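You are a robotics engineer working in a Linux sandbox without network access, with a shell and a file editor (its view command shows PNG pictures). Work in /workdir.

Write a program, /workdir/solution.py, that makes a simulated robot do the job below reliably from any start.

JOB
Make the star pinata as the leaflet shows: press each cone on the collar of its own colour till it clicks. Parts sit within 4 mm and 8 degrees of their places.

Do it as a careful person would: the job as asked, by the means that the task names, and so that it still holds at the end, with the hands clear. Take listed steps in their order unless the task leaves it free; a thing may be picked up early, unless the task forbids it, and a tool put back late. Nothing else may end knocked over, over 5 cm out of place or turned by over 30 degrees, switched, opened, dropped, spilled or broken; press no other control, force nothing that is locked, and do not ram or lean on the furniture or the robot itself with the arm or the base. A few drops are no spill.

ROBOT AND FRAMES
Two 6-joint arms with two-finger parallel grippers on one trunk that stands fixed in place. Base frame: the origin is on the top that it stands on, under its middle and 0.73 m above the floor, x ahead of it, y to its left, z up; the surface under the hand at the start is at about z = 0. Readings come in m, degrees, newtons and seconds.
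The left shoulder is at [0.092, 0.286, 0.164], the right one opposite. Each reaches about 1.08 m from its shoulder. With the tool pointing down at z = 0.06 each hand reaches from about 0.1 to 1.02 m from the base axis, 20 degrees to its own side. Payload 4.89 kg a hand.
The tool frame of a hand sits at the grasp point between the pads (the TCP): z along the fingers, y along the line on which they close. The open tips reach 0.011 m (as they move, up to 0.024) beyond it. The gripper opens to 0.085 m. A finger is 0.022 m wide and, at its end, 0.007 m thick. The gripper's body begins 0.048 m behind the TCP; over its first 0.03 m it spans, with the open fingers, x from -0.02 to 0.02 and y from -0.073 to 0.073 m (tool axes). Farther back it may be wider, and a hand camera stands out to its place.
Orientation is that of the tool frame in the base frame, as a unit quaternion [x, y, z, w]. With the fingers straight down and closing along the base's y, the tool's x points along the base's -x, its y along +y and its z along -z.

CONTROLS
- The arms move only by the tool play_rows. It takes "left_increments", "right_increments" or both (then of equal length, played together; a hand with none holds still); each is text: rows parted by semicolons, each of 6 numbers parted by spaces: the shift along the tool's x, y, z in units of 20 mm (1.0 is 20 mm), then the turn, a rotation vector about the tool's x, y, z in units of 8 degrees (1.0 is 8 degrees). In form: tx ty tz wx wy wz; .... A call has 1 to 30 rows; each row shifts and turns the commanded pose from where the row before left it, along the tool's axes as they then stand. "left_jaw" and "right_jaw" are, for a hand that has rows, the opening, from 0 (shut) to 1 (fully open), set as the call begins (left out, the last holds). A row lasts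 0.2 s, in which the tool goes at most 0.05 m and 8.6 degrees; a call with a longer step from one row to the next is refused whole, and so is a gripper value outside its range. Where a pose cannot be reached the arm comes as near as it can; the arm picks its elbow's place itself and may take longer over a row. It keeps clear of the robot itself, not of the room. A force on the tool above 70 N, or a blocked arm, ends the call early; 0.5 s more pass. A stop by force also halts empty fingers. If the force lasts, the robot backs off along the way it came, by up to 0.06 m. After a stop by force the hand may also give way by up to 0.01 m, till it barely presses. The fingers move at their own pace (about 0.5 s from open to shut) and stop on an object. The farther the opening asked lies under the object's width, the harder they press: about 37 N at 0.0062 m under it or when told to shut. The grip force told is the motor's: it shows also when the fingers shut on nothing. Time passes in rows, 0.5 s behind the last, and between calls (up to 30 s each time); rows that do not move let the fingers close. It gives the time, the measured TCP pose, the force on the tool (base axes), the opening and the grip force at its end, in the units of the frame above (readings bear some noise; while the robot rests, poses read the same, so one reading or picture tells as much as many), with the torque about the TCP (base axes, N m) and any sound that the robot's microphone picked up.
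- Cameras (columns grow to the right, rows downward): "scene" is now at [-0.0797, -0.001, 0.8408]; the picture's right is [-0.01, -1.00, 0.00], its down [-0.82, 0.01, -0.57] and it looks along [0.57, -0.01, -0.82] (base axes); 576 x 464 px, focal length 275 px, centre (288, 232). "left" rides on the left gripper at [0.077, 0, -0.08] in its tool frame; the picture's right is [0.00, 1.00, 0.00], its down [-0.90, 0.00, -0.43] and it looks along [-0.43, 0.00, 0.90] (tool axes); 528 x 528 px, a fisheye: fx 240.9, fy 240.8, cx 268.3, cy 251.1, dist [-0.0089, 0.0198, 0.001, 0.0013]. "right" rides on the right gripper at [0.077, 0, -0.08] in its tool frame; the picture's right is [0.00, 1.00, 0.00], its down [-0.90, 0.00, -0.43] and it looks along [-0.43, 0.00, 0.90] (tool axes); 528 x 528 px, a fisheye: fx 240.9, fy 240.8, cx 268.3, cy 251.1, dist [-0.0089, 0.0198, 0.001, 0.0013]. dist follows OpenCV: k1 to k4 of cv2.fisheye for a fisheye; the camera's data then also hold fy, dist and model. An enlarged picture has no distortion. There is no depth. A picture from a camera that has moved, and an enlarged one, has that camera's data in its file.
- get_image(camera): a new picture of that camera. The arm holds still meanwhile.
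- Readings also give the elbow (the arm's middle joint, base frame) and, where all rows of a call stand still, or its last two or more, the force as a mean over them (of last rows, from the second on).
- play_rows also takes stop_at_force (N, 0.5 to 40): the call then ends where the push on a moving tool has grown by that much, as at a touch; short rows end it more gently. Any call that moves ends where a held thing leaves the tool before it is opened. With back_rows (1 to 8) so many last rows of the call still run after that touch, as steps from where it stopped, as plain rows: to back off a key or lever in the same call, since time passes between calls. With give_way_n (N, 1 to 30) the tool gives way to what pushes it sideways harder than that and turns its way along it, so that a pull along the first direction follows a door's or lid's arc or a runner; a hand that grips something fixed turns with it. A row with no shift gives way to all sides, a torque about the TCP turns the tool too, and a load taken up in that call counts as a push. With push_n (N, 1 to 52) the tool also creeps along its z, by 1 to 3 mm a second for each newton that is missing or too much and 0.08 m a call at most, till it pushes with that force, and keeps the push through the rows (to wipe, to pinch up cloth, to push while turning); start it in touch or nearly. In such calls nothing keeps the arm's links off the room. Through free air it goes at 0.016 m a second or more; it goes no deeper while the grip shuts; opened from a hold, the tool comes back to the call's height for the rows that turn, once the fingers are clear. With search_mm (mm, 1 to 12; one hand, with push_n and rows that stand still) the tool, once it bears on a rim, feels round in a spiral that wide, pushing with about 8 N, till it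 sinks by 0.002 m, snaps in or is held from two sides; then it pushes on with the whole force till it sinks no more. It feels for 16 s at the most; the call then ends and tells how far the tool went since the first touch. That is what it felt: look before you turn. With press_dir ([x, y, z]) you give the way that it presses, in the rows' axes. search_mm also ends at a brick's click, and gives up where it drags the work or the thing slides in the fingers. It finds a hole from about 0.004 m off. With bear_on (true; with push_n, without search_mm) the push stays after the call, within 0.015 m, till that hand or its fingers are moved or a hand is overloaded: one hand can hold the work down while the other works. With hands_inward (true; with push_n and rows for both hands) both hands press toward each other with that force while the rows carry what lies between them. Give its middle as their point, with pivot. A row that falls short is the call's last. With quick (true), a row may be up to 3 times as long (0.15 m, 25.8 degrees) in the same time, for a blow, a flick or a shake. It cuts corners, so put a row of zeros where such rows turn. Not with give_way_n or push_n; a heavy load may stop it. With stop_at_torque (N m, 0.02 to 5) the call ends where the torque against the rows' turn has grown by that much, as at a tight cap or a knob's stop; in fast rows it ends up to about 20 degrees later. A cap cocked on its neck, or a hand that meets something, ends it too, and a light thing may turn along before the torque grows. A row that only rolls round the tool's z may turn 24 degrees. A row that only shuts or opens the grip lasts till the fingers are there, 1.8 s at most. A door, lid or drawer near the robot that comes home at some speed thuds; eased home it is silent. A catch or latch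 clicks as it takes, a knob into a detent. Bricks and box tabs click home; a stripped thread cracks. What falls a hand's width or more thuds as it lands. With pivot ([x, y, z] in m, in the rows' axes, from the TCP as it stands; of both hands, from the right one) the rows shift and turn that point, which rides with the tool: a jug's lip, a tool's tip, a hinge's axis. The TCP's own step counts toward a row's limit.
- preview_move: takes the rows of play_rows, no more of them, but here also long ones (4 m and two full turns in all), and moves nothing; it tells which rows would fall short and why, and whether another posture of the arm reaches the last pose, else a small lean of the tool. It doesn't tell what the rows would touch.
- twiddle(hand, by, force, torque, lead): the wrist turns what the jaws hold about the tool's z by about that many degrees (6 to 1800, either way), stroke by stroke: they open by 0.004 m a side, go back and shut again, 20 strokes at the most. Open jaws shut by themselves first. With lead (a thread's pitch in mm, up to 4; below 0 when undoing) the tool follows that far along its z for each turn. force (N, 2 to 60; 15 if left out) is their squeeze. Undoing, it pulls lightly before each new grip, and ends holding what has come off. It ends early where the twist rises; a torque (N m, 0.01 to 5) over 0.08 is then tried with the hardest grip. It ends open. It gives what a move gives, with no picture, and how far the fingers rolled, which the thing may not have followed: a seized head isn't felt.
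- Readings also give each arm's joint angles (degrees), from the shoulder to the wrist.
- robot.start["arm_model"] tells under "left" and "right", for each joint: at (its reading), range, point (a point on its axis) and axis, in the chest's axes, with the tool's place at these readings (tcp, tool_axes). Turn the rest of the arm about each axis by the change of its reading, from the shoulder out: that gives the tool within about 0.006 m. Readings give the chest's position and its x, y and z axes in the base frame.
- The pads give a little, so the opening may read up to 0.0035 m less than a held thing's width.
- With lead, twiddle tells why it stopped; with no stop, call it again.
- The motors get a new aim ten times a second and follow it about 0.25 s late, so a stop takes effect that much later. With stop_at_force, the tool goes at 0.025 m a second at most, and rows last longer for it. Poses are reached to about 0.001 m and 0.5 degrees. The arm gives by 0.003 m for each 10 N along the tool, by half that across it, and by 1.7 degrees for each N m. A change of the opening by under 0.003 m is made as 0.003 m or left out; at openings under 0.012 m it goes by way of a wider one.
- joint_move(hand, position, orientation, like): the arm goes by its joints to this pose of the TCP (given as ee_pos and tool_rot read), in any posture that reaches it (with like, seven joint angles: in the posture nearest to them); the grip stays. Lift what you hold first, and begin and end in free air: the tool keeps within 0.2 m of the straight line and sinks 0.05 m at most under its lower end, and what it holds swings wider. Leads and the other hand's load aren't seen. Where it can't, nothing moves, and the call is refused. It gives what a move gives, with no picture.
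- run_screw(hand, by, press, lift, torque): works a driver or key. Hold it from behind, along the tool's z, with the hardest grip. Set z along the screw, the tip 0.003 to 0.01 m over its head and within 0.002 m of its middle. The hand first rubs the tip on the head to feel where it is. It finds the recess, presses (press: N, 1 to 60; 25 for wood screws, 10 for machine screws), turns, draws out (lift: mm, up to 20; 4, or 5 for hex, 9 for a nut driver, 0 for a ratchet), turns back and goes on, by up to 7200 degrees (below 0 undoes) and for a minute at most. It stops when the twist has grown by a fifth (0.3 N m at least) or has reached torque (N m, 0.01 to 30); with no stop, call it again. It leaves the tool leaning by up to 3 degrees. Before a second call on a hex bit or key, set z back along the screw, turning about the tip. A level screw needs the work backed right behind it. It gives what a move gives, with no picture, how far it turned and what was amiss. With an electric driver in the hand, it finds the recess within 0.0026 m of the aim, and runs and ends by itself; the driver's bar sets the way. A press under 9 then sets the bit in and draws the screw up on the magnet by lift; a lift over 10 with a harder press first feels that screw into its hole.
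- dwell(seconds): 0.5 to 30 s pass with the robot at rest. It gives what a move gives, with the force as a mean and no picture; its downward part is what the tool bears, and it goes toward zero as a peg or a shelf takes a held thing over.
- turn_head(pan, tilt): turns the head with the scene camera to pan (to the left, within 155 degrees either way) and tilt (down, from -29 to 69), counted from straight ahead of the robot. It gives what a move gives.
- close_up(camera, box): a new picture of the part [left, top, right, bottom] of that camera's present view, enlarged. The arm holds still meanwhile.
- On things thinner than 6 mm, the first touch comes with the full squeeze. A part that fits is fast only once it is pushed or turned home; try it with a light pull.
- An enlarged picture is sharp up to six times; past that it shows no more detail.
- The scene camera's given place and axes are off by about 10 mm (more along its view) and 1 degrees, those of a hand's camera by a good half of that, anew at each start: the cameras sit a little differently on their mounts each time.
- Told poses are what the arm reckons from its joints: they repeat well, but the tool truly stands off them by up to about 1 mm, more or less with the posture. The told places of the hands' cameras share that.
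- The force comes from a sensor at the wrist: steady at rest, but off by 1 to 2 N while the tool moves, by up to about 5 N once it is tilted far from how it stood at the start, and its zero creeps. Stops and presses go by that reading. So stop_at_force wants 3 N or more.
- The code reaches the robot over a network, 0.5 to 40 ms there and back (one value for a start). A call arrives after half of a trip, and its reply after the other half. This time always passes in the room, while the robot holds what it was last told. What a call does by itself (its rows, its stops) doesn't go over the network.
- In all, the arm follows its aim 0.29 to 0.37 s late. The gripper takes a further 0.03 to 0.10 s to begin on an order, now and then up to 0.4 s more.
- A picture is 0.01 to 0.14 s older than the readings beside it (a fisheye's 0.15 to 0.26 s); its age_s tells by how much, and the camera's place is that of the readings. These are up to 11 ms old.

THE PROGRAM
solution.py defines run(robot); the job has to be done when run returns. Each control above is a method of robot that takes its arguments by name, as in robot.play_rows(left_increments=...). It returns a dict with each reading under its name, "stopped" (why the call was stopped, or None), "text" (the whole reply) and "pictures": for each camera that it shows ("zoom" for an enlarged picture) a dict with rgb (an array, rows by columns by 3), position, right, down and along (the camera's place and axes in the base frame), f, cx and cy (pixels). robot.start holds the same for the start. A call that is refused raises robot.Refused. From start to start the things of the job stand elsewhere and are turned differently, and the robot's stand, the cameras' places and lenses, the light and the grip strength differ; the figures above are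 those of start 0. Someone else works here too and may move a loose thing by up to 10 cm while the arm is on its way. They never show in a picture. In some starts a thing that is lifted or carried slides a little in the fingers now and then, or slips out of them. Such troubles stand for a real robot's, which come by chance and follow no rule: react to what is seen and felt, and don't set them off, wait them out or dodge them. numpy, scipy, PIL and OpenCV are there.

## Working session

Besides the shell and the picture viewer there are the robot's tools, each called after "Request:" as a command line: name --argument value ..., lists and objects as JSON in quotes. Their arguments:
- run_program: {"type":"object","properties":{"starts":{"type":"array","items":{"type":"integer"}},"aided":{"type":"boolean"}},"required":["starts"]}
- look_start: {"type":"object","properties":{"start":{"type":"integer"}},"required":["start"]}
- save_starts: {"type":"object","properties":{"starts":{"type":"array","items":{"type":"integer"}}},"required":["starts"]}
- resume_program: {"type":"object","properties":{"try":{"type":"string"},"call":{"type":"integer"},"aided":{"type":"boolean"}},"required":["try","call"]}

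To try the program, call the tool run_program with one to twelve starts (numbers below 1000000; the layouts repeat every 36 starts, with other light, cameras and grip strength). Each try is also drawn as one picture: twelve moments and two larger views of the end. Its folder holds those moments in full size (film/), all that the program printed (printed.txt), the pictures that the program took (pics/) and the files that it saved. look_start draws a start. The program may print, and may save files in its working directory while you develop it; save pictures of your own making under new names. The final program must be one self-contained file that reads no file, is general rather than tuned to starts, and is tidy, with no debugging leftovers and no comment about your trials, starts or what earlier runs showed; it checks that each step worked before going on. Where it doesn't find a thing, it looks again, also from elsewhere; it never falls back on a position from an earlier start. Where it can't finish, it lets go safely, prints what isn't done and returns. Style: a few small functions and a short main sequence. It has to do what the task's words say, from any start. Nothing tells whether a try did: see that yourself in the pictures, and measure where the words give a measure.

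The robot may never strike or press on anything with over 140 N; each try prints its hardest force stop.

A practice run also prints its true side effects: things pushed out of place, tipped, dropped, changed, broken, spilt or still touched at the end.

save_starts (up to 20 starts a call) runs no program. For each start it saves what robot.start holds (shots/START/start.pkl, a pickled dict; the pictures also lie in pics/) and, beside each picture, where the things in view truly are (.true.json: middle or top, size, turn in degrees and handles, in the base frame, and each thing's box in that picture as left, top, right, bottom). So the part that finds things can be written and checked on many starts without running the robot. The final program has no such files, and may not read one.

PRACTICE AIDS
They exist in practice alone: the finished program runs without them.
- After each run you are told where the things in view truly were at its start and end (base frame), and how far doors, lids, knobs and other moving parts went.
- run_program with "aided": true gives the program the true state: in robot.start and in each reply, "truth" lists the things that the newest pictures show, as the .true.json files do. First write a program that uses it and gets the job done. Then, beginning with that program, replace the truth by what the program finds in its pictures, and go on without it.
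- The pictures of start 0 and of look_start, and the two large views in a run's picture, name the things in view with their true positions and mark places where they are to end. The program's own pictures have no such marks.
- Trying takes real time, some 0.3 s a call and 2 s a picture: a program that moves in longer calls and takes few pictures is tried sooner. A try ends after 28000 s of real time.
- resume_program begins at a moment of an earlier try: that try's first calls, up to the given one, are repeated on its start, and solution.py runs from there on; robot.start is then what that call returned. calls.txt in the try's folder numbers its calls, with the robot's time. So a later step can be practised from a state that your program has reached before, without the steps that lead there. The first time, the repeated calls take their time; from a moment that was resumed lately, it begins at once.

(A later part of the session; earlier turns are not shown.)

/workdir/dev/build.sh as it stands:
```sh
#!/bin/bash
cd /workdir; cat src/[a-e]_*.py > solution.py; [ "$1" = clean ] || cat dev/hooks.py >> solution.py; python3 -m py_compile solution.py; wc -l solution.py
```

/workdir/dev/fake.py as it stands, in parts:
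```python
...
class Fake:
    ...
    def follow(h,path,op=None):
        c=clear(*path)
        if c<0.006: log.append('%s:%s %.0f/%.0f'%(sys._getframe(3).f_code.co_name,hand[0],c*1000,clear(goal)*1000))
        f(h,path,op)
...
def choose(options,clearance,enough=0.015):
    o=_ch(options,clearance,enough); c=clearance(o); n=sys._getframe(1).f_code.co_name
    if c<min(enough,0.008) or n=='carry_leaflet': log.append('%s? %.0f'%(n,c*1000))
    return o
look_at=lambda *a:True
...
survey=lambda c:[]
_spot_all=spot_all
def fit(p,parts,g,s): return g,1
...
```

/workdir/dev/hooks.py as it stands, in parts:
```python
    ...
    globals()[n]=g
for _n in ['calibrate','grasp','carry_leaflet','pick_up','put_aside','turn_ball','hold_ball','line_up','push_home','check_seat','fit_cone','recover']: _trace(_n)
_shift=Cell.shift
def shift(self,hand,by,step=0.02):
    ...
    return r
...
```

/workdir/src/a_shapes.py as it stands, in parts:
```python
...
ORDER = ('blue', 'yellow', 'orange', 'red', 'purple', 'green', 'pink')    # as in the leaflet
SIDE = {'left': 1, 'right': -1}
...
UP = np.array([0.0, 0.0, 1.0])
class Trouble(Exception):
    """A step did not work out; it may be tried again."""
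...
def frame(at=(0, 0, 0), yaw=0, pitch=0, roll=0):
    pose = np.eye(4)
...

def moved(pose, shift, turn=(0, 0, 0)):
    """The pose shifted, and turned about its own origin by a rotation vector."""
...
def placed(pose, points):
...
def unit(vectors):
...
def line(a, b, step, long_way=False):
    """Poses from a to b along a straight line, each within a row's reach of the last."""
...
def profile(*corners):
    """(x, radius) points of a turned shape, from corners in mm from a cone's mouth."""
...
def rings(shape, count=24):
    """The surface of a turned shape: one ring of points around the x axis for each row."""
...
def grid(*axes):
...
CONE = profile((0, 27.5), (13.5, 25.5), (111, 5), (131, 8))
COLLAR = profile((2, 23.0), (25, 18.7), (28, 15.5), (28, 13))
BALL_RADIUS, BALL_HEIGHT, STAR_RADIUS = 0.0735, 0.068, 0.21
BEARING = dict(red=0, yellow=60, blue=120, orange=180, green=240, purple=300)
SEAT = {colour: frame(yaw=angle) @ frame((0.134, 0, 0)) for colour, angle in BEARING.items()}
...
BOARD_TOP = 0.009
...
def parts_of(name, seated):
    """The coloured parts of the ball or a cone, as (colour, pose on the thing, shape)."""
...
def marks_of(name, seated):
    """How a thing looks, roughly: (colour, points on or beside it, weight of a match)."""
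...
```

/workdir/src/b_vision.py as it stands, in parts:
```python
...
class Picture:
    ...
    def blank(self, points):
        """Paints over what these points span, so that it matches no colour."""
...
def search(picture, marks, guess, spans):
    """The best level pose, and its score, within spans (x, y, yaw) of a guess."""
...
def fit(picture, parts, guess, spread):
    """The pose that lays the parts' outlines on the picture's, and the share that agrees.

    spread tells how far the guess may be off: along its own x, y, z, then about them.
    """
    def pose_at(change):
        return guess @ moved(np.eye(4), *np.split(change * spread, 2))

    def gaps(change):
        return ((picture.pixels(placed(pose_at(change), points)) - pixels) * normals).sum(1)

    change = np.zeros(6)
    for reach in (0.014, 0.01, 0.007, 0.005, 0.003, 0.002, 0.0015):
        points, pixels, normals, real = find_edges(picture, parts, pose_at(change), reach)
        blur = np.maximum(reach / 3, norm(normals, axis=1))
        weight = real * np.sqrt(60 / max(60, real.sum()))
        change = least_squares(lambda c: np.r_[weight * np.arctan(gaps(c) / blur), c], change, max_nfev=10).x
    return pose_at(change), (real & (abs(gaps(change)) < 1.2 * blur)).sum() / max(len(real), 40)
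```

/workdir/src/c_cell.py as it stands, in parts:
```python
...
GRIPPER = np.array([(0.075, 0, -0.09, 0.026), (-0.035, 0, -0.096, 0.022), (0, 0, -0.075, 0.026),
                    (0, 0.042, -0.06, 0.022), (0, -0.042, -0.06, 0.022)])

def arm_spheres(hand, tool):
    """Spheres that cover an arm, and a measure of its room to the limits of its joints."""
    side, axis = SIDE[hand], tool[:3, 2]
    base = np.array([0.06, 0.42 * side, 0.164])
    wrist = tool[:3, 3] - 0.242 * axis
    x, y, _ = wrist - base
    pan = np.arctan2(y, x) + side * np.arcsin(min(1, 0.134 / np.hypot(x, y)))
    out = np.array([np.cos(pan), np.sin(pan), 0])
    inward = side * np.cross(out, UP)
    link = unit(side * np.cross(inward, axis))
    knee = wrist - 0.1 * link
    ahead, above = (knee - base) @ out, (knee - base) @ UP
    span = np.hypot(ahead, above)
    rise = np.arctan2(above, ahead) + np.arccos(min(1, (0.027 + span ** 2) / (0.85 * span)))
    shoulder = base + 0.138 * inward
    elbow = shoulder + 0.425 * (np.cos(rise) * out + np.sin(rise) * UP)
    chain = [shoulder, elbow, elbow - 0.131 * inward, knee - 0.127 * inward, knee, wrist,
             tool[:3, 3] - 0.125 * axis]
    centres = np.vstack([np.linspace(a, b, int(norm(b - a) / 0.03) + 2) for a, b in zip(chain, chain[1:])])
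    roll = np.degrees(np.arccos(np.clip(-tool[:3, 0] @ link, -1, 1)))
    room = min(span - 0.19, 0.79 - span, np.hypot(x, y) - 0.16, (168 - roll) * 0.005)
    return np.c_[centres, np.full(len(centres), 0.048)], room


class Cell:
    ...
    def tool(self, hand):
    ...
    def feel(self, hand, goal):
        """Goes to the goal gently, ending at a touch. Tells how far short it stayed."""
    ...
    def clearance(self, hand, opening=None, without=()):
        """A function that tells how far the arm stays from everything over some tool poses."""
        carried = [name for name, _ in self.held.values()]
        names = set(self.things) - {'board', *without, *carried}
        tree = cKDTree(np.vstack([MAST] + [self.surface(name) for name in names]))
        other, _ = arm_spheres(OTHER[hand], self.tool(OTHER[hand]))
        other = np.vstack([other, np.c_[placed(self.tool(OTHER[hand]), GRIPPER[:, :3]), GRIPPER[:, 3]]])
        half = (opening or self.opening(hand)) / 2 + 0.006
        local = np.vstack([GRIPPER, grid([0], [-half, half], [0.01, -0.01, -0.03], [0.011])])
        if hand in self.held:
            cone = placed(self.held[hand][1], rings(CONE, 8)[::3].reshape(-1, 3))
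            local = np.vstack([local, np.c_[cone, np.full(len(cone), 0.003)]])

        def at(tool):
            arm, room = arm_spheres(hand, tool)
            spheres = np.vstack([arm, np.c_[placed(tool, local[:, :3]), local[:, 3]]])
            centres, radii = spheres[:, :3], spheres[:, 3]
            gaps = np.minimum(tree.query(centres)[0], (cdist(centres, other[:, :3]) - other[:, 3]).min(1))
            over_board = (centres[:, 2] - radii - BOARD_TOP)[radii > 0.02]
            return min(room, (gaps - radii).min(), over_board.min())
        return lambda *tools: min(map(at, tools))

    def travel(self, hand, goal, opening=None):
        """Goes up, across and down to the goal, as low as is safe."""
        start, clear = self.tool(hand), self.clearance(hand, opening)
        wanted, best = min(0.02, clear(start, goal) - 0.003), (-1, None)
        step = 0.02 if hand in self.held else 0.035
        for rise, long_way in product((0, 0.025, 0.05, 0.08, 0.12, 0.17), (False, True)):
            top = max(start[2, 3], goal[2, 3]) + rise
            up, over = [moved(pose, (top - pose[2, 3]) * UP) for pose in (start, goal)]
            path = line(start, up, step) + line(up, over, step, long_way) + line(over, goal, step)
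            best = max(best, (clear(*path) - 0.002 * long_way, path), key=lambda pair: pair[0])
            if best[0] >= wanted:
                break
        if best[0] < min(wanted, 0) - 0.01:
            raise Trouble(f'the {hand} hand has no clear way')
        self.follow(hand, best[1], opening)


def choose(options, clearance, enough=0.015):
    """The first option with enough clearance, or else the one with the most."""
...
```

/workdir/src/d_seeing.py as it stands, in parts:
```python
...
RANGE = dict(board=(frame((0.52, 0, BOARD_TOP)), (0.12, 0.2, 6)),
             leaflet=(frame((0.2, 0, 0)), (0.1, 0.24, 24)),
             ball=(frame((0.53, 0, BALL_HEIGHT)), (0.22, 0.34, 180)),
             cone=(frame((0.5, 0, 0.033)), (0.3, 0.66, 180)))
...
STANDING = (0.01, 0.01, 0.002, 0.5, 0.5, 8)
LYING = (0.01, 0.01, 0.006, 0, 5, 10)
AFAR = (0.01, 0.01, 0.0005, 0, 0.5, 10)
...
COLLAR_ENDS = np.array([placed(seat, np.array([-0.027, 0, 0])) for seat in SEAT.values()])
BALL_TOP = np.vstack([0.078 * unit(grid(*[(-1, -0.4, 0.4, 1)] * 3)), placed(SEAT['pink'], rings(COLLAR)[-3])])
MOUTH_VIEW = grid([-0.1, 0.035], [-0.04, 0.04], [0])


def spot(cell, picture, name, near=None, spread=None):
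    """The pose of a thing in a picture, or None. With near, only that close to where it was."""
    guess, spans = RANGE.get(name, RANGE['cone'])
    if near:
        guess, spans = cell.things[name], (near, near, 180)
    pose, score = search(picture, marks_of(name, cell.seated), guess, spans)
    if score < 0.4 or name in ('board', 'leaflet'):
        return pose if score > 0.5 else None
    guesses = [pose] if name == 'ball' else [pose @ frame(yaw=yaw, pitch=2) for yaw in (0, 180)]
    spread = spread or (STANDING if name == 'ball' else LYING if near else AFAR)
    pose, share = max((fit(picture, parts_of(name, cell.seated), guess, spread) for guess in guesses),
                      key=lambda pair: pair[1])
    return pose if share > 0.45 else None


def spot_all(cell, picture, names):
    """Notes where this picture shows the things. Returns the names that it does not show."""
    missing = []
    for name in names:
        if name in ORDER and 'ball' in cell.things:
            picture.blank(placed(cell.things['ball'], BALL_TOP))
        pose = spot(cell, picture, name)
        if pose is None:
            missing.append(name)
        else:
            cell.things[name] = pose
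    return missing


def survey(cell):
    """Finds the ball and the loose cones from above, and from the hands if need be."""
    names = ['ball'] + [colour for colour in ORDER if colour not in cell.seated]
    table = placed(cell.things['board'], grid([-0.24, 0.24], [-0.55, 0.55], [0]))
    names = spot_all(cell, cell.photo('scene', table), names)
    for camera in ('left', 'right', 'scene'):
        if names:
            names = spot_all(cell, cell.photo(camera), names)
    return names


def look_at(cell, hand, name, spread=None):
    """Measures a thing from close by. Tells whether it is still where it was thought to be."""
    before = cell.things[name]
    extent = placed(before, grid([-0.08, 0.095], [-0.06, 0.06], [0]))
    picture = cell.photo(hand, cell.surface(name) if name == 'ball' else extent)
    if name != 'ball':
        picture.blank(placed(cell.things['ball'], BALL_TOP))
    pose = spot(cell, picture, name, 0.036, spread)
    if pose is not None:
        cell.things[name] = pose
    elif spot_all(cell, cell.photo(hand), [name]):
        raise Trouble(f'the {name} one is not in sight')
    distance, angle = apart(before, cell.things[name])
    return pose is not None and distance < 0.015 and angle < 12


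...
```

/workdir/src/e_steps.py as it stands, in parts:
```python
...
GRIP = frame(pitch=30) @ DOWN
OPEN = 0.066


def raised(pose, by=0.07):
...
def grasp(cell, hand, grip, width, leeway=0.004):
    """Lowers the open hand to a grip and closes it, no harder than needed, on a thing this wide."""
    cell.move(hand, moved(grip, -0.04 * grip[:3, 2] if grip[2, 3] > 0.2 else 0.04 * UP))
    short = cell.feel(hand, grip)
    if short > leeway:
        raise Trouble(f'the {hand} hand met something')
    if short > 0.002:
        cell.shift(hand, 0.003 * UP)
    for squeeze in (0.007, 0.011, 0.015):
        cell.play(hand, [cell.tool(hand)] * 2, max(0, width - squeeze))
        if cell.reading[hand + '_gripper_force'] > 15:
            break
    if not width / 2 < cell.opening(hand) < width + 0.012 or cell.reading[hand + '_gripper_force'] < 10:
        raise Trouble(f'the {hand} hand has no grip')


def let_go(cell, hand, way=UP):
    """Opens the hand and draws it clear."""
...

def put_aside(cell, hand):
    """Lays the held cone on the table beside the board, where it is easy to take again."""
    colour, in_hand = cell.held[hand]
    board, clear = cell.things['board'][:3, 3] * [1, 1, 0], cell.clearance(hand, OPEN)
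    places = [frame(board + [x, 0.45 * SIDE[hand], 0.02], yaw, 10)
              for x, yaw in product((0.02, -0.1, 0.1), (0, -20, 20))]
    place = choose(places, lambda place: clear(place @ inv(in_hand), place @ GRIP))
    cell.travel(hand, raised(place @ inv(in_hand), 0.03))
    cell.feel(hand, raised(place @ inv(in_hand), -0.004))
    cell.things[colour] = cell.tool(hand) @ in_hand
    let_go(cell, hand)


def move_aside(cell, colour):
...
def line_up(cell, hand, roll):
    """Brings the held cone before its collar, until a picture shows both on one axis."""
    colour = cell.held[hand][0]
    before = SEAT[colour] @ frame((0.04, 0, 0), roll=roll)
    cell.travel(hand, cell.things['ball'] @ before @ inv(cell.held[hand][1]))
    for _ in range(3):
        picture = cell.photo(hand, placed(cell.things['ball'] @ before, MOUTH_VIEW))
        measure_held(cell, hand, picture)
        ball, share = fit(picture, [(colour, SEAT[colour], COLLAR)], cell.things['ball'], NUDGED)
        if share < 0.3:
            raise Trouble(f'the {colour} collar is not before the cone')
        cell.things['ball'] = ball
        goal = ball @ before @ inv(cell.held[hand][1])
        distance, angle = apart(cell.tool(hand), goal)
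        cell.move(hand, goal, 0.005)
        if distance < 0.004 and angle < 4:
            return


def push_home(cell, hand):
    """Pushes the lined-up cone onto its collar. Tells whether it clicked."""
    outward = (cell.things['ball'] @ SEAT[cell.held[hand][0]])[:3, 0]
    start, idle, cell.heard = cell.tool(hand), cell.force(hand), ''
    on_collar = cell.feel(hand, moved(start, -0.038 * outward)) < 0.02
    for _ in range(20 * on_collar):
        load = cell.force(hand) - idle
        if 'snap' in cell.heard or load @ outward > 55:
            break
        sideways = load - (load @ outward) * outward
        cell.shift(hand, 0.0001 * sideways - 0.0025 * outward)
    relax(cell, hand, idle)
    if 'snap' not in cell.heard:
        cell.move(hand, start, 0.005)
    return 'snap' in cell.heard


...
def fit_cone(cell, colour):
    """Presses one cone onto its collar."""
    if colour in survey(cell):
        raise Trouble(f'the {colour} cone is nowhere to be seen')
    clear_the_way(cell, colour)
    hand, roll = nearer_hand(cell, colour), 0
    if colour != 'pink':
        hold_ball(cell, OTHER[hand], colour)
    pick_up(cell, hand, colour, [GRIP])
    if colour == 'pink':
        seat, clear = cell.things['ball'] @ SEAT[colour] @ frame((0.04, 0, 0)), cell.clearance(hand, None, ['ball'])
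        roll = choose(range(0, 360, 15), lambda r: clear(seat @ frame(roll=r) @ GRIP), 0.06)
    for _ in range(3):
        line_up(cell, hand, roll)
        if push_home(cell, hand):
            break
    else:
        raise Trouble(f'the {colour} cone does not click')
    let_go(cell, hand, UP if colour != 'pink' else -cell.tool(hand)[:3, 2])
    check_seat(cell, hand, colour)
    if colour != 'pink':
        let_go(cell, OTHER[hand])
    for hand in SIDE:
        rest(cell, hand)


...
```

```bash
cd /workdir; cat > dev/ed.py <<'E'
import glob
def sub(old,new,count=1):
    hits=[f for f in sorted(glob.glob('/workdir/src/*.py')) if old in open(f).read()]
    assert len(hits)==1,(hits,old)
    s=open(hits[0]).read(); assert count!=1 or s.count(old)==1,(s.count(old),old)
    open(hits[0],'w').write(s.replace(old,new))
def fn(name,new):
    """replace a top-level def or a method"""
    import re
    for f in sorted(glob.glob('/workdir/src/*.py')):
        s=open(f).read(); m=re.search(r'^( *)def %s\('%name,s,re.M)
        if m:
            ind=len(m.group(1)); lines=s[m.start():].split('\n'); n=1
            while n<len(lines) and (not lines[n].strip() or len(lines[n])-len(lines[n].lstrip())>ind): n+=1
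            while not lines[n-1].strip(): n-=1
            open(f,'w').write(s[:m.start()]+new.strip('\n')+'\n'+'\n'.join(lines[n:])); return
    raise KeyError(name)
E
python3 - <<'E'
import sys; sys.path.insert(0,'/workdir/dev')
from ed import *
sub("COLLAR = profile((2, 23.0), (25, 18.7), (28, 15.5), (28, 13))\n","COLLAR = profile((2, 23.0), (25, 18.7), (28, 15.5), (28, 13))\nFLANK = np.linspace(COLLAR[0], COLLAR[5], 12)    # what a cone before a collar leaves in view\n")
sub("max(len(real), 40)","max(len(real), 20)")
sub("[(colour, SEAT[colour], COLLAR)]","[(colour, SEAT[colour], FLANK)]")
sub("frame((0.04, 0, 0), roll=roll)","frame((GAP, 0, 0), roll=roll)")
sub("SEAT[colour] @ frame((0.04, 0, 0)),","SEAT[colour] @ frame((GAP, 0, 0)),")
sub("moved(start, -0.038 * outward)) < 0.02","moved(start, -GAP * outward)) < 0.02")
sub("OPEN = 0.066\n","OPEN = 0.066\nGAP = 0.042    # how far from its seat a cone is lined up\n")
sub("cell.shift(hand, 0.003 * UP)\n    for squeeze","cell.shift(hand, 0.005 * UP)\n    for squeeze")
sub("""            cone = placed(self.held[hand][1], rings(CONE, 8)[::3].reshape(-1, 3))
            local = np.vstack([local, np.c_[cone, np.full(len(cone), 0.003)]])
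""","""            local = np.vstack([local, np.c_[placed(self.held[hand][1], HELD[:, :3]), HELD[:, 3]]])
""")
sub("""

def arm_spheres""","""# Spheres that fill a cone: a wreath in its mouth, and a row along its axis.
HELD = np.vstack([np.c_[rings(profile((8, 19)), 8)[0], np.full(8, 0.009)],
                  [(x, 0, 0, radius + 0.001) for x, radius in CONE[6::3]]])


def arm_spheres""")
sub("over_board = (centres[:, 2] - radii - BOARD_TOP)[radii > 0.02]","over_board = (centres[:, 2] - radii - BOARD_TOP)[:len(arm) + len(GRIPPER)]")
fn('travel','''
    def travel(self, hand, goal, opening=None):
        """Goes up, across and down to the goal, as low as is safe."""
        start, clear, best = self.tool(hand), self.clearance(hand, opening), (np.inf,)
        step = 0.02 if hand in self.held else 0.035
        for rise, long_way in product((0, 0.025, 0.05, 0.08, 0.12, 0.17), (False, True)):
            detour = 0.001 * rise + 0.0001 * long_way
            if detour < best[0]:
                top = max(start[2, 3], goal[2, 3]) + rise
                up, over = [moved(pose, (top - pose[2, 3]) * UP) for pose in (start, goal)]
                path = line(start, up, step) + line(up, over, step, long_way) + line(over, goal, step)
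                gaps = np.array([clear(pose) for pose in path])
                risk = (np.maximum(0.02 - gaps, 0) ** 2).sum()
                best = min(best, (detour + risk, gaps.min(), path), key=lambda route: route[0])
        if best[1] < min(0, clear(start)) - 0.008:
            raise Trouble(f'the {hand} hand has no clear way')
        self.follow(hand, best[2], opening)
''')
sub("BALL_TOP = np.vstack([0.078 * unit(grid(*[(-1, -0.4, 0.4, 1)] * 3)), placed(SEAT['pink'], rings(COLLAR)[-3])])\n","")
fn('spot_all','''
def hide_ball(cell, picture):
    """Blanks the ball and its collars, so that they are not taken for cones."""
    picture.blank(placed(cell.things['ball'], 0.078 * unit(grid(*[(-1, -0.4, 0.4, 1)] * 3))))
    for seat in SEAT.values():
        picture.blank(placed(cell.things['ball'] @ seat, rings(profile((-8, 29), (30, 19))).reshape(-1, 3)))


def spot_all(cell, picture, names):
    """Notes where this picture shows the things. Returns the names that it does not show."""
    missing = []
    for name in names:
        if name in ORDER and 'ball' in cell.things:
            hide_ball(cell, picture)
        pose = spot(cell, picture, name, 0.024) if name in cell.things else None
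        pose = spot(cell, picture, name) if pose is None else pose
        if pose is None:
            missing.append(name)
        else:
            cell.things[name] = pose
    return missing
''')
fn('spot','''
def spot(cell, picture, name, near=None, spread=None):
    """The pose of a thing in a picture, or None. With near, only that close to where it was."""
    guess, spans = RANGE.get(name, RANGE['cone'])
    if near and name not in ('board', 'leaflet'):
        guess, spans = cell.things[name], (near, near, 180)
    pose, score = search(picture, marks_of(name, cell.seated), guess, spans)
    if score < 0.4 or name in ('board', 'leaflet'):
        return pose if score > 0.5 else None
    guesses = [pose] if name == 'ball' else [pose @ frame(yaw=yaw, pitch=2) for yaw in (0, 180)]
    spread = spread or (STANDING if name == 'ball' else AFAR)
    pose, share = max((fit(picture, parts_of(name, cell.seated), guess, spread) for guess in guesses),
                      key=lambda pair: pair[1])
    return pose if share > 0.5 else None
''')
sub("def look_at(cell, hand, name, spread=None):","def look_at(cell, hand, name):")
sub("""        picture.blank(placed(cell.things['ball'], BALL_TOP))
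    pose = spot(cell, picture, name, 0.036, spread)""","""        hide_ball(cell, picture)
    pose = spot(cell, picture, name, 0.036, STANDING if name == 'ball' else LYING)""")
sub("names = ['ball'] + [colour","names = ['board', 'ball'] + [colour")
fn('put_aside','''
def put_aside(cell, hand):
    """Lays the held cone on the table beside the board, where it is easy to take again."""
    colour, in_hand = cell.held[hand]
    board, clear = cell.things['board'][:3, 3] * [1, 1, 0], cell.clearance(hand, OPEN)
    places = [frame(board + [x, y * SIDE[hand], 0.02], yaw, 10)
              for y, x, yaw in product((0.435, 0.5), (0.07, 0.02, -0.04, -0.09), (0, -25, 25))]
    place = choose(places, lambda place: clear(place @ inv(in_hand), place @ GRIP))
    cell.travel(hand, raised(place @ inv(in_hand), 0.03))
    cell.feel(hand, raised(place @ inv(in_hand), -0.004))
    cell.things[colour] = cell.tool(hand) @ in_hand
    let_go(cell, hand)
''')
E
python3 dev/fake.py 26 17 1 7 8 9 19; dev/build.sh
```

```text
26 3s cpu 434s sim [b] [y] [o] [r] [p] [g] [p]
17 5s cpu 498s sim carry_leaflet? 21 [b] best_grip? 0 best_grip? 0 best_grip? 0 move_aside? 0 best_grip? 0 pick_up:l 2/2 put_aside? 4 [y] [o] [r] [p] [g] [p] carry_leaflet? 21
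1 5s cpu 488s sim carry_leaflet? 22 [b] best_grip? -38 [y] [o] [r] [p] [g] [p] carry_leaflet? 22
7 4s cpu 442s sim [b] best_grip? -9 [y] [o] [r] [p] [g] [p]
8 4s cpu 490s sim carry_leaflet? 21 [b] best_grip? -18 [y] [o] [r] [p] [g] [p] carry_leaflet? 21
9 4s cpu 477s sim <module>:l -7/57 carry_leaflet? 17 [b] [y] [o] [r] [p] [g] [p] carry_leaflet? 17
19 4s cpu 488s sim rest? 6 carry_leaflet? 21 [b] best_grip? -2 [y] [o] [r] [p] [g] [p] carry_leaflet? 21 rest? 6
1027 solution.py
```

Request:
run_program --starts '[26]' --aided true

```text
start 26: the program ran to its end; ended at 228 s after 118 calls; force stops 0; side effects: none; picture: runs/015_start26/film.png
truly, at the start (base frame, m): pinata ball middle [0.585, 0.008, 0.068], turned -22.0 degrees; red cone middle [0.565, -0.241, 0.037], turned 90.0 degrees; yellow cone middle [0.655, 0.345, 0.037], turned 90.0 degrees; blue cone middle [0.475, 0.345, 0.037], turned 90.0 degrees; orange cone middle [0.565, 0.345, 0.037], turned 90.0 degrees; green cone middle [0.655, -0.241, 0.037], turned 90.0 degrees; purple cone middle [0.475, -0.241, 0.037], turned 90.0 degrees; pink cone middle [0.444, 0.113, 0.027], turned -41.0 degrees; pinata board middle [0.535, 0.052, 0.019], turned 90.0 degrees; pinata leaflet middle [0.2, -0.002, 0.133], turned 92.0 degrees
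truly, at the end (base frame, m): pinata ball middle [0.611, 0.053, 0.068], turned -31.0 degrees; red cone middle [0.564, -0.241, 0.036], turned 180.0 degrees; yellow cone middle [0.654, 0.345, 0.036], turned 0.0 degrees; blue cone middle [0.613, 0.197, 0.067], turned -4.0 degrees; orange cone middle [0.564, 0.345, 0.036], turned 0.0 degrees; green cone middle [0.654, -0.241, 0.036], turned 180.0 degrees; purple cone middle [0.474, -0.241, 0.036], turned 180.0 degrees; pink cone middle [0.616, 0.473, 0.018], turned -75.0 degrees; coconut bar middle [0.56, -0.641, 0.009], turned 5.0 degrees; milk fudge middle [0.42, -0.651, 0.009], turned -4.0 degrees; pinata board middle [0.535, 0.052, 0.019], turned 90.0 degrees
truly, parts that move: pink gift box right inner wall turns from 90 (shut) to 0 (open) degrees: 0 at the start, 0 to 0 on the way, 0 at the end; pink gift box right wall top turns from 90 (shut) to 0 (open) degrees: 0 at the start, 0 to 0 on the way, 0 at the end
Trouble: the blue cone does not sit right
Trouble: the left hand has no grip
Trouble: the left hand has no grip
Trouble: the left hand has no grip
Not done: blue, yellow, orange, red, purple, green, pink
```

```bash
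cd /workdir; cut -c1-150 runs/015_start26/debug.txt | sed -n '18,130p'; tail -1 runs/015_start26/debug.txt
```

```text
   48 fit_cone blue #20
   48   spot p10 survey pink [0.72, 0.22] (441,114,33) -44 err(4.7,-5.9,5.5) tilt 92.2/98
   48 pick_up left pink #21
   56   spot p11 look_at pink [0.89, 0.37] (438,119,29) -40 err(1.4,-0.2,0.5) tilt 98.0/98
   56 grasp left #23
   62   width 0.036 21.0 off (1.0,-0.9,5.5) F [-0.1 -0.6 11.4]
   64   fit p12 pick_up pink 0.87 moved (0.7,0.2,-2.3) (0.0,0.2,-0.6) err(1.0,-0.5,-1.9) tilt 98.5/99
   64 put_aside left #28
   71    #30 stopped in row 9 (left hand): the force on the tool changed by as much as was asked; the commanded pose now lies on the row's line, as fa
   82 hold_ball right blue #33
   82 turn_ball right #33
   87   spot p13 look_at ball [0.87] (586,8,69) -22 err(1.3,0.4,0.6) yaw 0.1
   87 grasp right #35
   93   width 0.0461 36.1 off (-1.0,-0.5,0.9) F [-0.8 -0.4  1.4]
  103   spot p14 look_at ball [0.87] (611,53,68) -30 err(1.4,0.0,0.1) yaw 0.2
  103 grasp right #43
  109   width 0.0455 33.3 off (0.0,-0.6,-0.3) F [1.8 1.5 0.6]
  109 pick_up left blue #46
  112   spot p15 look_at blue [0.88, 0.32] (476,336,37) 90 err(1.0,0.9,-0.7) tilt 91.3/90
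  112 grasp left #48
  118   width 0.036 21.4 off (-0.3,0.7,0.2) F [0.5 0.  0.5]
  120   fit p16 pick_up blue 0.90 moved (-0.3,-0.0,-1.3) (0.0,-3.0,0.7) err(0.8,0.4,-0.7) tilt 88.3/90
  120 line_up left #53
  125   fit p17 line_up blue 0.95 moved (0.1,-0.3,0.9) (-0.0,0.7,0.1) err(0.8,0.7,-0.2) tilt 91.1/92
  125   fit p17 line_up ball 0.73 moved (-1.9,1.9,0.2) (0.0,0.0,0.5) err(0.7,1.6,0.3) yaw -0.3
  126   fit p18 line_up blue 0.98 moved (0.4,0.2,0.2) (-0.0,0.4,0.0) err(1.0,0.9,-0.1) tilt 90.9/92
  126   fit p18 line_up ball 0.77 moved (-0.3,0.4,0.1) (0.0,0.0,0.0) err(0.7,2.2,0.4) yaw -0.3
  127 push_home left #58
  131     push_home (608.6,189.7,68.2) F [ 0.6  3.6 -1.1] other [ 1.8 -1.6  0.3] w 0.0364 24.1
  133     push_home (607.9,187.7,67.9) F [ 0.4  7.9 -1.2] other [ 1.4 -5.4  0.4] w 0.0364 24.1
  134     push_home (608.6,186.4,68.0) F [ 0.1 11.5 -1.1] other [ 1.5 -8.4  0.6] w 0.0364 23.6
  135     push_home (609.0,185.0,67.9) F [ 0.3 14.5 -0.8] other [  1.3 -11.9   0.5] w 0.0364 23.6
  136     push_home (609.4,183.9,67.9) F [-0.1 17.5 -0.8] other [  1.4 -14.9   0.9] w 0.0364 23.9
  136    #65 None {'heard': 'snap'}
  138     push_home (609.3,182.5,68.0) F [-0.3 19.2 -1. ] other [  1.8 -17.    1.1] w 0.0364 23.7
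  139     relax (608.5,184.6,67.5) F [ 0.2  9.2 -1.1] other [  1.8 -10.7   0.4] w 0.0364 23.4
  140     relax (608.7,186.4,67.0) F [ 0.1  4.3 -1.2] other [ 1.8 -5.4  0.3] w 0.0364 23.7
  141     relax (608.6,187.2,67.2) F [ 0.2  2.6 -2.3] other [ 1.7 -3.3  0.4] w 0.0364 23.7
  142     relax (608.5,187.6,66.9) F [ 0.4  1.4 -1.4] other [ 1.7 -2.4  0.5] w 0.0364 23.5
  146 check_seat left blue #71
  146   fit p19 check_seat ball 0.85 moved (1.2,-1.8,-1.0) (0.6,0.3,0.1) err(0.9,-0.1,-0.6) yaw -0.2
  146   fit p19 check_seat blue 1.00 moved (-0.8,0.1,-6.7) (-0.0,-0.1,-0.2) err(0.7,-0.4,-5.5) tilt 89.6/90
  146   TROUBLE in check_seat the blue cone does not sit right
  146   TROUBLE in fit_cone the blue cone does not sit right
  146 recover #72
  160 fit_cone blue #78
  160   spot p20 survey blue [] None
  160   spot p20 survey pink [0.61, 0.36] (617,473,18) 6 err(11.7,0.7,-0.6) tilt 92.2/98
  160 pick_up left blue #79
  165   spot p21 look_at blue [0.72, 0.13] (603,204,43) 91 err(-4.8,16.7,-23.5) tilt 89.4/90
  167   spot p22 look_at blue [0.4, 0.88] (609,205,37) 91 err(1.1,16.9,-29.7) tilt 90.7/90
  167 grasp left #83
  176   TROUBLE in grasp the left hand has no grip
  176   TROUBLE in pick_up the left hand has no grip
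  176   TROUBLE in fit_cone the left hand has no grip
  176 recover #88
  183 fit_cone blue #91
  183   spot p23 survey pink [0.7, 0.35] (617,471,18) 6 err(11.3,-0.5,-0.5) tilt 92.3/98
  183 pick_up left blue #92
  188   spot p24 look_at blue [0.72, 0.44] (606,203,46) 90 err(-4.1,16.2,-21.3) tilt 89.9/90
  190   spot p25 look_at blue [0.78, 0.43] (611,202,41) 90 err(1.2,15.5,-25.9) tilt 90.2/90
  190 grasp left #96
  199   TROUBLE in grasp the left hand has no grip
  199   TROUBLE in pick_up the left hand has no grip
  199   TROUBLE in fit_cone the left hand has no grip
  199 recover #101
  206 fit_cone blue #104
  206   spot p26 survey pink [0.72, 0.35] (617,471,18) 6 err(11.1,-0.6,-0.5) tilt 92.3/98
  206 pick_up left blue #105
  211   spot p27 look_at blue [0.41, 0.76] (608,204,44) 90 err(-3.1,17.0,-23.0) tilt 90.0/90
  212   spot p28 look_at blue [0.81, 0.43] (613,203,39) 90 err(1.8,16.7,-28.3) tilt 90.5/90
  212 grasp left #109
  222   TROUBLE in grasp the left hand has no grip
  222   TROUBLE in pick_up the left hand has no grip
  222   TROUBLE in fit_cone the left hand has no grip
  222 recover #114
  228   spot p29 place_leaflet leaflet [] (208,0,0) 2 
  228 END calls 118 pictures 30 real 261
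  228 END calls 118 pictures 30 real 261
```

```bash
cd /workdir && ls && wc -l src/*.py dev/*.py && cat dev/build.sh && cat src/a_shapes.py src/b_vision.py
```

```text
__pycache__
dev
m.png
m2.png
m_scene.png
pics
runs
shots
solution.py
src
start0
  164 src/a_shapes.py
  164 src/b_vision.py
  148 src/c_cell.py
  127 src/d_seeing.py
  349 src/e_steps.py
   88 dev/base.py
   27 dev/clr.py
   17 dev/clr2.py
   28 dev/col.py
   16 dev/e1.py
   25 dev/e2.py
   48 dev/e3.py
   22 dev/e4.py
   41 dev/e5.py
   17 dev/ed.py
   51 dev/ev.py
   47 dev/fake.py
   53 dev/geo1.py
   29 dev/geo2.py
   75 dev/hooks.py
   35 dev/kin.py
   21 dev/leaf.py
   19 dev/mklay.py
   12 dev/mont.py
   17 dev/refit.py
    6 dev/rp.py
    3 dev/show.py
   16 dev/t1.py
 1665 total
#!/bin/bash
cd /workdir; cat src/[a-e]_*.py > solution.py; [ "$1" = clean ] || cat dev/hooks.py >> solution.py; python3 -m py_compile solution.py; wc -l solution.py
"""Makes the star pinata: presses each of seven cones onto the collar of its colour.

For a side cone the ball is turned so that the collar faces the nearer hand; the other hand
holds the ball from the opposite side. The pink cone goes on top last, against the board.
Lengths are in metres, angles in degrees, and poses are 4 x 4 matrices in the base frame.
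"""
from itertools import product

import cv2
import numpy as np
from numpy.linalg import inv, norm
from scipy.ndimage import map_coordinates
from scipy.optimize import least_squares
from scipy.spatial import cKDTree
from scipy.spatial.distance import cdist
from scipy.spatial.transform import Rotation

ORDER = ('blue', 'yellow', 'orange', 'red', 'purple', 'green', 'pink')    # as in the leaflet
SIDE = {'left': 1, 'right': -1}
OTHER = {'left': 'right', 'right': 'left'}
UP = np.array([0.0, 0.0, 1.0])


class Trouble(Exception):
    """A step did not work out; it may be tried again."""


# ---------------------------------------------------------------- geometry

def frame(at=(0, 0, 0), yaw=0, pitch=0, roll=0):
    pose = np.eye(4)
    pose[:3, :3] = Rotation.from_euler('ZYX', [yaw, pitch, roll], degrees=True).as_matrix()
    pose[:3, 3] = at
    return pose


def moved(pose, shift, turn=(0, 0, 0)):
    """The pose shifted, and turned about its own origin by a rotation vector."""
    new = pose.copy()
    new[:3, :3] = Rotation.from_rotvec(turn, degrees=True).as_matrix() @ pose[:3, :3]
    new[:3, 3] += shift
    return new


def placed(pose, points):
    return points @ pose[:3, :3].T + pose[:3, 3]


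def unit(vectors):
    return vectors / np.maximum(norm(vectors, axis=-1, keepdims=True), 1e-9)


def wrapped(angle):
    return (angle + 180) % 360 - 180


def heading(pose):
    """The direction of a pose's x axis on the table, also when that axis is steep."""
    return np.degrees(np.arctan2(-pose[0, 1], pose[1, 1]))


def apart(a, b):
    """The distance between two poses and the angle between their x axes."""
    return norm(a[:3, 3] - b[:3, 3]), np.degrees(np.arccos(min(1, a[:3, 0] @ b[:3, 0])))


def levelled(pose):
    """The same origin and x axis, with the y axis level."""
    x, y, z = pose[:3, 0]
    return frame(pose[:3, 3], np.degrees(np.arctan2(y, x)), -np.degrees(np.arcsin(z)))


def line(a, b, step, long_way=False):
    """Poses from a to b along a straight line, each within a row's reach of the last."""
    swing = wrapped(heading(b) - heading(a))
    swing -= long_way * np.copysign(360, swing)
    swung = moved(a, 0, swing * UP)
    tilt = Rotation.from_matrix(b[:3, :3] @ swung[:3, :3].T).as_rotvec(degrees=True)
    shift = b[:3, 3] - a[:3, 3]
    count = int(max(norm(shift) / step, (abs(swing) + norm(tilt)) / 7.5)) + 1
    return [moved(moved(swung, t * shift, t * tilt), 0, (t - 1) * swing * UP)
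            for t in np.arange(1, count + 1) / count]


# ---------------------------------------------------------------- the things

def profile(*corners):
    """(x, radius) points of a turned shape, from corners in mm from a cone's mouth."""
    corners = (np.array(corners) - [55, 0]) / 1000
    pieces = [np.linspace(a, b, int(norm(b - a) / 0.004) + 1, endpoint=False)
              for a, b in zip(corners, corners[1:])]
    return np.vstack(pieces + [corners[-1]])


def rings(shape, count=24):
    """The surface of a turned shape: one ring of points around the x axis for each row."""
    angle = np.arange(count) * 2 * np.pi / count
    x, radius = shape[:, :1], shape[:, 1:]
    return np.stack([x + 0 * angle, radius * np.cos(angle), radius * np.sin(angle)], -1)


def grid(*axes):
    return np.array(list(product(*axes)), float)


# A cone's origin is where it is gripped, 55 mm from its mouth; its x axis points to the tip.
FOIL = profile((13.5, 23.6), (110, 5.3))
CONE = profile((0, 27.5), (13.5, 25.5), (111, 5), (131, 8))
COLLAR = profile((2, 23.0), (25, 18.7), (28, 15.5), (28, 13))
FLANK = np.linspace(COLLAR[0], COLLAR[5], 12)    # what a cone before a collar leaves in view
BALL_RADIUS, BALL_HEIGHT, STAR_RADIUS = 0.0735, 0.068, 0.21
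BEARING = dict(red=0, yellow=60, blue=120, orange=180, green=240, purple=300)
SEAT = {colour: frame(yaw=angle) @ frame((0.134, 0, 0)) for colour, angle in BEARING.items()}
SEAT['pink'] = frame((0, 0, 0.1185), pitch=-90)
BOARD_TOP = 0.009
# The leaflet's origin is the middle of its foot. On its face, z runs up from the lower edge.
FACE = frame((0.0965, 0, 0), pitch=-30)
FACE_WIDTH, FACE_HEIGHT = 0.42, 0.303


def parts_of(name, seated):
    """The coloured parts of the ball or a cone, as (colour, pose on the thing, shape)."""
    if name != 'ball':
        return [(name, np.eye(4), FOIL)]
    return [(c, seat, FOIL if c in seated else COLLAR) for c, seat in SEAT.items()]


def surface_of(name, seated):
    """Points that cover a thing's surface, in its own frame."""
    if name == 'leaflet':
        return placed(FACE, grid([0], np.linspace(-0.5, 0.5, 43) * FACE_WIDTH,
                                 np.linspace(0, FACE_HEIGHT, 31)))
    if name != 'ball':
        return rings(CONE, 16)[::2].reshape(-1, 3)
    body = BALL_RADIUS * unit(grid(*[np.linspace(-1, 1, 10)] * 3))
    return np.vstack([body] + [placed(seat, rings(CONE if c in seated else COLLAR).reshape(-1, 3))
                               for c, seat in SEAT.items()])


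def marks_of(name, seated):
    """How a thing looks, roughly: (colour, points on or beside it, weight of a match)."""
    if name == 'board':
        edge = np.vstack([grid([-1, 1], np.linspace(-0.9, 0.9, 9), [0]),
                          grid(np.linspace(-0.9, 0.9, 9), [-1, 1], [0])])
        return [('wood', edge * [0.17, 0.36, 0], 1), ('wood', edge * [0.19, 0.38, 0], -1)]
    if name == 'leaflet':
        top = grid([0], np.linspace(-0.2, 0.2, 15), [FACE_HEIGHT])
        ends = grid([0], [-0.202, 0.202], np.linspace(0.02, 0.3, 8))
        foot = grid([0], np.linspace(-0.2, 0.2, 15), [0])
        on = placed(FACE, np.vstack([top * 0.98, ends, foot + 0.02 * UP]))
        off = placed(FACE, np.vstack([ends * [1, 1.08, 1], foot + [0.008, 0, 0]]))
        return [('card', on, 1), ('table', off, 0.5), ('table', on, -1), ('card', off, -0.5)]
    marks = []
    for colour, pose, shape in parts_of(name, seated):
        rows = shape[3::4] if shape is FOIL else shape[1:6:2]
        on = [(x, k * r, 0) for x, r in rows for k in (-0.6, 0, 0.6)]
        off = [(x, k * (r + 0.012), 0) for x, r in rows for k in (-1, 1)]
        marks += [(colour, placed(pose, np.array(on)), 1 / len(rows)),
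                  (colour, placed(pose, np.array(off)), -0.7 / len(rows))]
    if name != 'ball':
        marks.append(('card', rings(profile((7, 26.5)))[0, 4:9], 0.25))
    return marks


# ---------------------------------------------------------------- pictures

# Hue from, to; saturation from, to.
COLOURS = dict(red=(-6, 13, 0.58, 2), orange=(13, 30, 0.68, 2), yellow=(32, 60, 0.74, 2),
               green=(90, 146, 0.4, 2), blue=(208, 245, 0.43, 2), purple=(252, 316, 0.35, 2),
               pink=(319, 355, 0.45, 2), wood=(24, 52, 0.35, 0.72), table=(130, 230, 0.04, 0.45),
               card=(-40, 100, -1, 0.38))


def sampled(image, pixels):
    return map_coordinates(image, [pixels[..., 1], pixels[..., 0]], order=1)


class Picture:
    """A picture, and the pose of its camera (x right, y down, z along the view)."""

    def __init__(self, data, mount):
        told = np.eye(4)
        told[:3] = np.array([data[k] for k in ('right', 'down', 'along', 'position')]).T
        self.data, self.pose, self.masks = data, told @ mount, {}
        smooth = cv2.GaussianBlur(data['rgb'].astype(np.float32) / 255, (0, 0), 0.8)
        self.hsv = cv2.cvtColor(smooth, cv2.COLOR_RGB2HSV)
        self.channels = cv2.split(np.sqrt(smooth))

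    def pixels(self, points):
        local = placed(inv(self.pose), points)
        across, depth = local[..., :2], local[..., 2:]
        if self.data.get('model') == 'fisheye':
            angle = np.arctan2(norm(across, axis=-1, keepdims=True), depth)
            flat = unit(across) * angle * np.polyval([*self.data['dist'][::-1], 1], angle ** 2)
        else:
            flat = across / np.maximum(depth, 1e-3)
        return flat * self.data['f'] + [self.data['cx'], self.data['cy']]

    def shows(self, pixels):
        return ((pixels > 5) & (pixels < np.array(self.hsv.shape[1::-1]) - 6)).all(-1)

    def shades(self, pixels):
        return np.stack([sampled(channel, pixels) for channel in self.channels], -1)

    def match(self, colour, pixels):
        """How well the picture has this colour at these pixels, from 0 to 1."""
        if colour not in self.masks:
            low, high, pale, strong = COLOURS[colour]
            hue, saturation, value = cv2.split(self.hsv)
            inside = np.min([((high - low) / 2 - abs(wrapped(hue - (low + high) / 2))) / 4,
                             (saturation - pale) / 0.08, (strong - saturation) / 0.08,
                             (value - 0.06) / 0.04], axis=0)
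            self.masks[colour] = np.clip(inside + 0.5, 0, 1)
        return sampled(self.masks[colour], pixels)

    def blank(self, points):
        """Paints over what these points span, so that it matches no colour."""
        hull = cv2.convexHull(self.pixels(points).clip(-2000, 2000).astype(np.int32))
        cv2.fillConvexPoly(self.hsv, hull, (0, 0, 0))
        self.masks = {}


def scores(picture, marks, places):
    """How well the marks match at each place (x, y, z, yaw); 1 is a full match."""
    cos, sin = np.cos(np.radians(places[:, 3:])), np.sin(np.radians(places[:, 3:]))
    total = 0
    for colour, points, weight in marks:
        x, y, z = points.T
        turned = np.stack([cos * x - sin * y, sin * x + cos * y, 0 * cos + z], -1)
        total += weight * picture.match(colour, picture.pixels(turned + places[:, None, :3])).sum(1)
    return total / sum(weight * len(points) for _, points, weight in marks if weight > 0)


def search(picture, marks, guess, spans):
    """The best level pose, and its score, within spans (x, y, yaw) of a guess."""
    best, steps = np.r_[guess[:3, 3], heading(guess)], np.array([0.012, 0.012, min(12, spans[2] / 4)])
    for _ in range(2):
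        x, y, yaw = [np.arange(-span, span + step / 2, step) for span, step in zip(spans, steps)]
        places = best + grid(x, y, [0], yaw)
        found = scores(picture, marks, places)
        best, spans, steps = places[found.argmax()], steps * 1.25, steps / 4
    return frame(best[:3], best[3]), found.max()


def outline(shape, eye):
    """Points where a turned shape's colour ends as seen from eye, and the way outward at each."""
    surface = rings(shape, 48)
    points, along = surface[:-1], np.diff(surface, axis=0)
    around = np.cross([1, 0, 0], points)
    normal = np.cross(around, along)
    facing = (unit(normal) * unit(eye - points)).sum(-1)
    front = facing > 0
    flank = (front != np.roll(front, 1, 1)) & (abs(facing) <= abs(np.roll(facing, 1, 1)))
    flank |= (front != np.roll(front, -1, 1)) & (abs(facing) < abs(np.roll(facing, -1, 1)))
    rim, frill = np.zeros_like(front), np.zeros_like(front)
    rim[1:] = (front[1:] != front[:-1]) & ~flank[1:]
    frill[0] = (facing[0] > 0.3) & (shape is FOIL)
    tangent = np.where(flank[..., None], along, around)
    outward = unit(np.cross(tangent, eye - points))
    outward *= np.sign((outward * np.where(frill[..., None], -along, normal)).sum(-1))[..., None]
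    return points[flank | rim | frill], outward[flank | rim | frill]


def edge_offsets(picture, colour, pixels, normals, reach):
    """How far along each normal the colour ends in a sharp edge (nan for none), in pixels."""
    def across(offsets):
        return pixels[:, None] + offsets[:, None] * unit(normals)[:, None]

    scale = np.median(norm(normals, axis=1))
    width = max(2, int(reach * scale))
    offsets = np.arange(-width, width + 1)
    # Near its outline, foil mirrors other colours; so its own is sought over a band.
    band = np.linspace(1.5, 2 + 0.005 * scale, 5)
    inside = np.max([picture.match(colour, across(offsets - k)) for k in band], axis=0)
    outside = np.max([picture.match(colour, across(offsets + k + 1)) for k in band], axis=0)
    before, step, after = [norm(picture.shades(across(offsets + k + 1)) - picture.shades(across(offsets + k - 1)),
                                axis=2) for k in (-1, 0, 1)]
    merit = np.sqrt(step) * (step >= np.maximum(before, after)) * inside * (1 - 0.75 * outside)
    best = np.arange(len(merit)), (merit * (1 - 0.3 * abs(offsets) / width)).argmax(1)
    between = (after - before) / (4 * step - 2 * before - 2 * after + 1e-9)
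    return np.where(merit[best] > 0.1, (offsets + between)[best], np.nan)


def find_edges(picture, parts, pose, reach):
    """Looks for the parts' outlines within reach of where the pose puts them.

    Returns, for each outline point in view: the point, the pixel where its edge was found,
    the edge's normal (in metres for a pixel) and whether there was an edge at all.
    """
    eye, found = placed(inv(pose), picture.pose[:3, 3]), []
    for colour, seat, shape in parts:
        points, outward = outline(shape, placed(inv(seat), eye))
        points, beside = placed(seat, points), placed(seat, points + 0.001 * outward)
        pixels = picture.pixels(placed(pose, points))
        normals = (picture.pixels(placed(pose, beside)) - pixels) / 0.001
        ray = unit(eye - points)
        behind = ((points * ray).sum(1) < 0) & (norm(np.cross(points, ray), axis=1) < BALL_RADIUS)
        seen = picture.shows(pixels) & ~(behind & (len(parts) > 1))
        if seen.any():
            points, pixels, normals = points[seen], pixels[seen], normals[seen]
            offsets = edge_offsets(picture, colour, pixels, normals, reach)
            found.append((points, pixels + np.nan_to_num(offsets)[:, None] * unit(normals),
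                          normals / (normals ** 2).sum(1, keepdims=True), ~np.isnan(offsets)))
    if not found:
        raise Trouble('it is out of view')
    return [np.concatenate(column) for column in zip(*found)]


def fit(picture, parts, guess, spread):
    """The pose that lays the parts' outlines on the picture's, and the share that agrees.

    spread tells how far the guess may be off: along its own x, y, z, then about them.
    """
    def pose_at(change):
        return guess @ moved(np.eye(4), *np.split(change * spread, 2))

    def gaps(change):
        return ((picture.pixels(placed(pose_at(change), points)) - pixels) * normals).sum(1)

    change = np.zeros(6)
    for reach in (0.014, 0.01, 0.007, 0.005, 0.003, 0.002, 0.0015):
        points, pixels, normals, real = find_edges(picture, parts, pose_at(change), reach)
        blur = np.maximum(reach / 3, norm(normals, axis=1))
        weight = real * np.sqrt(60 / max(60, real.sum()))
        change = least_squares(lambda c: np.r_[weight * np.arctan(gaps(c) / blur), c], change, max_nfev=10).x
    return pose_at(change), (real & (abs(gaps(change)) < 1.2 * blur)).sum() / max(len(real), 20)
```

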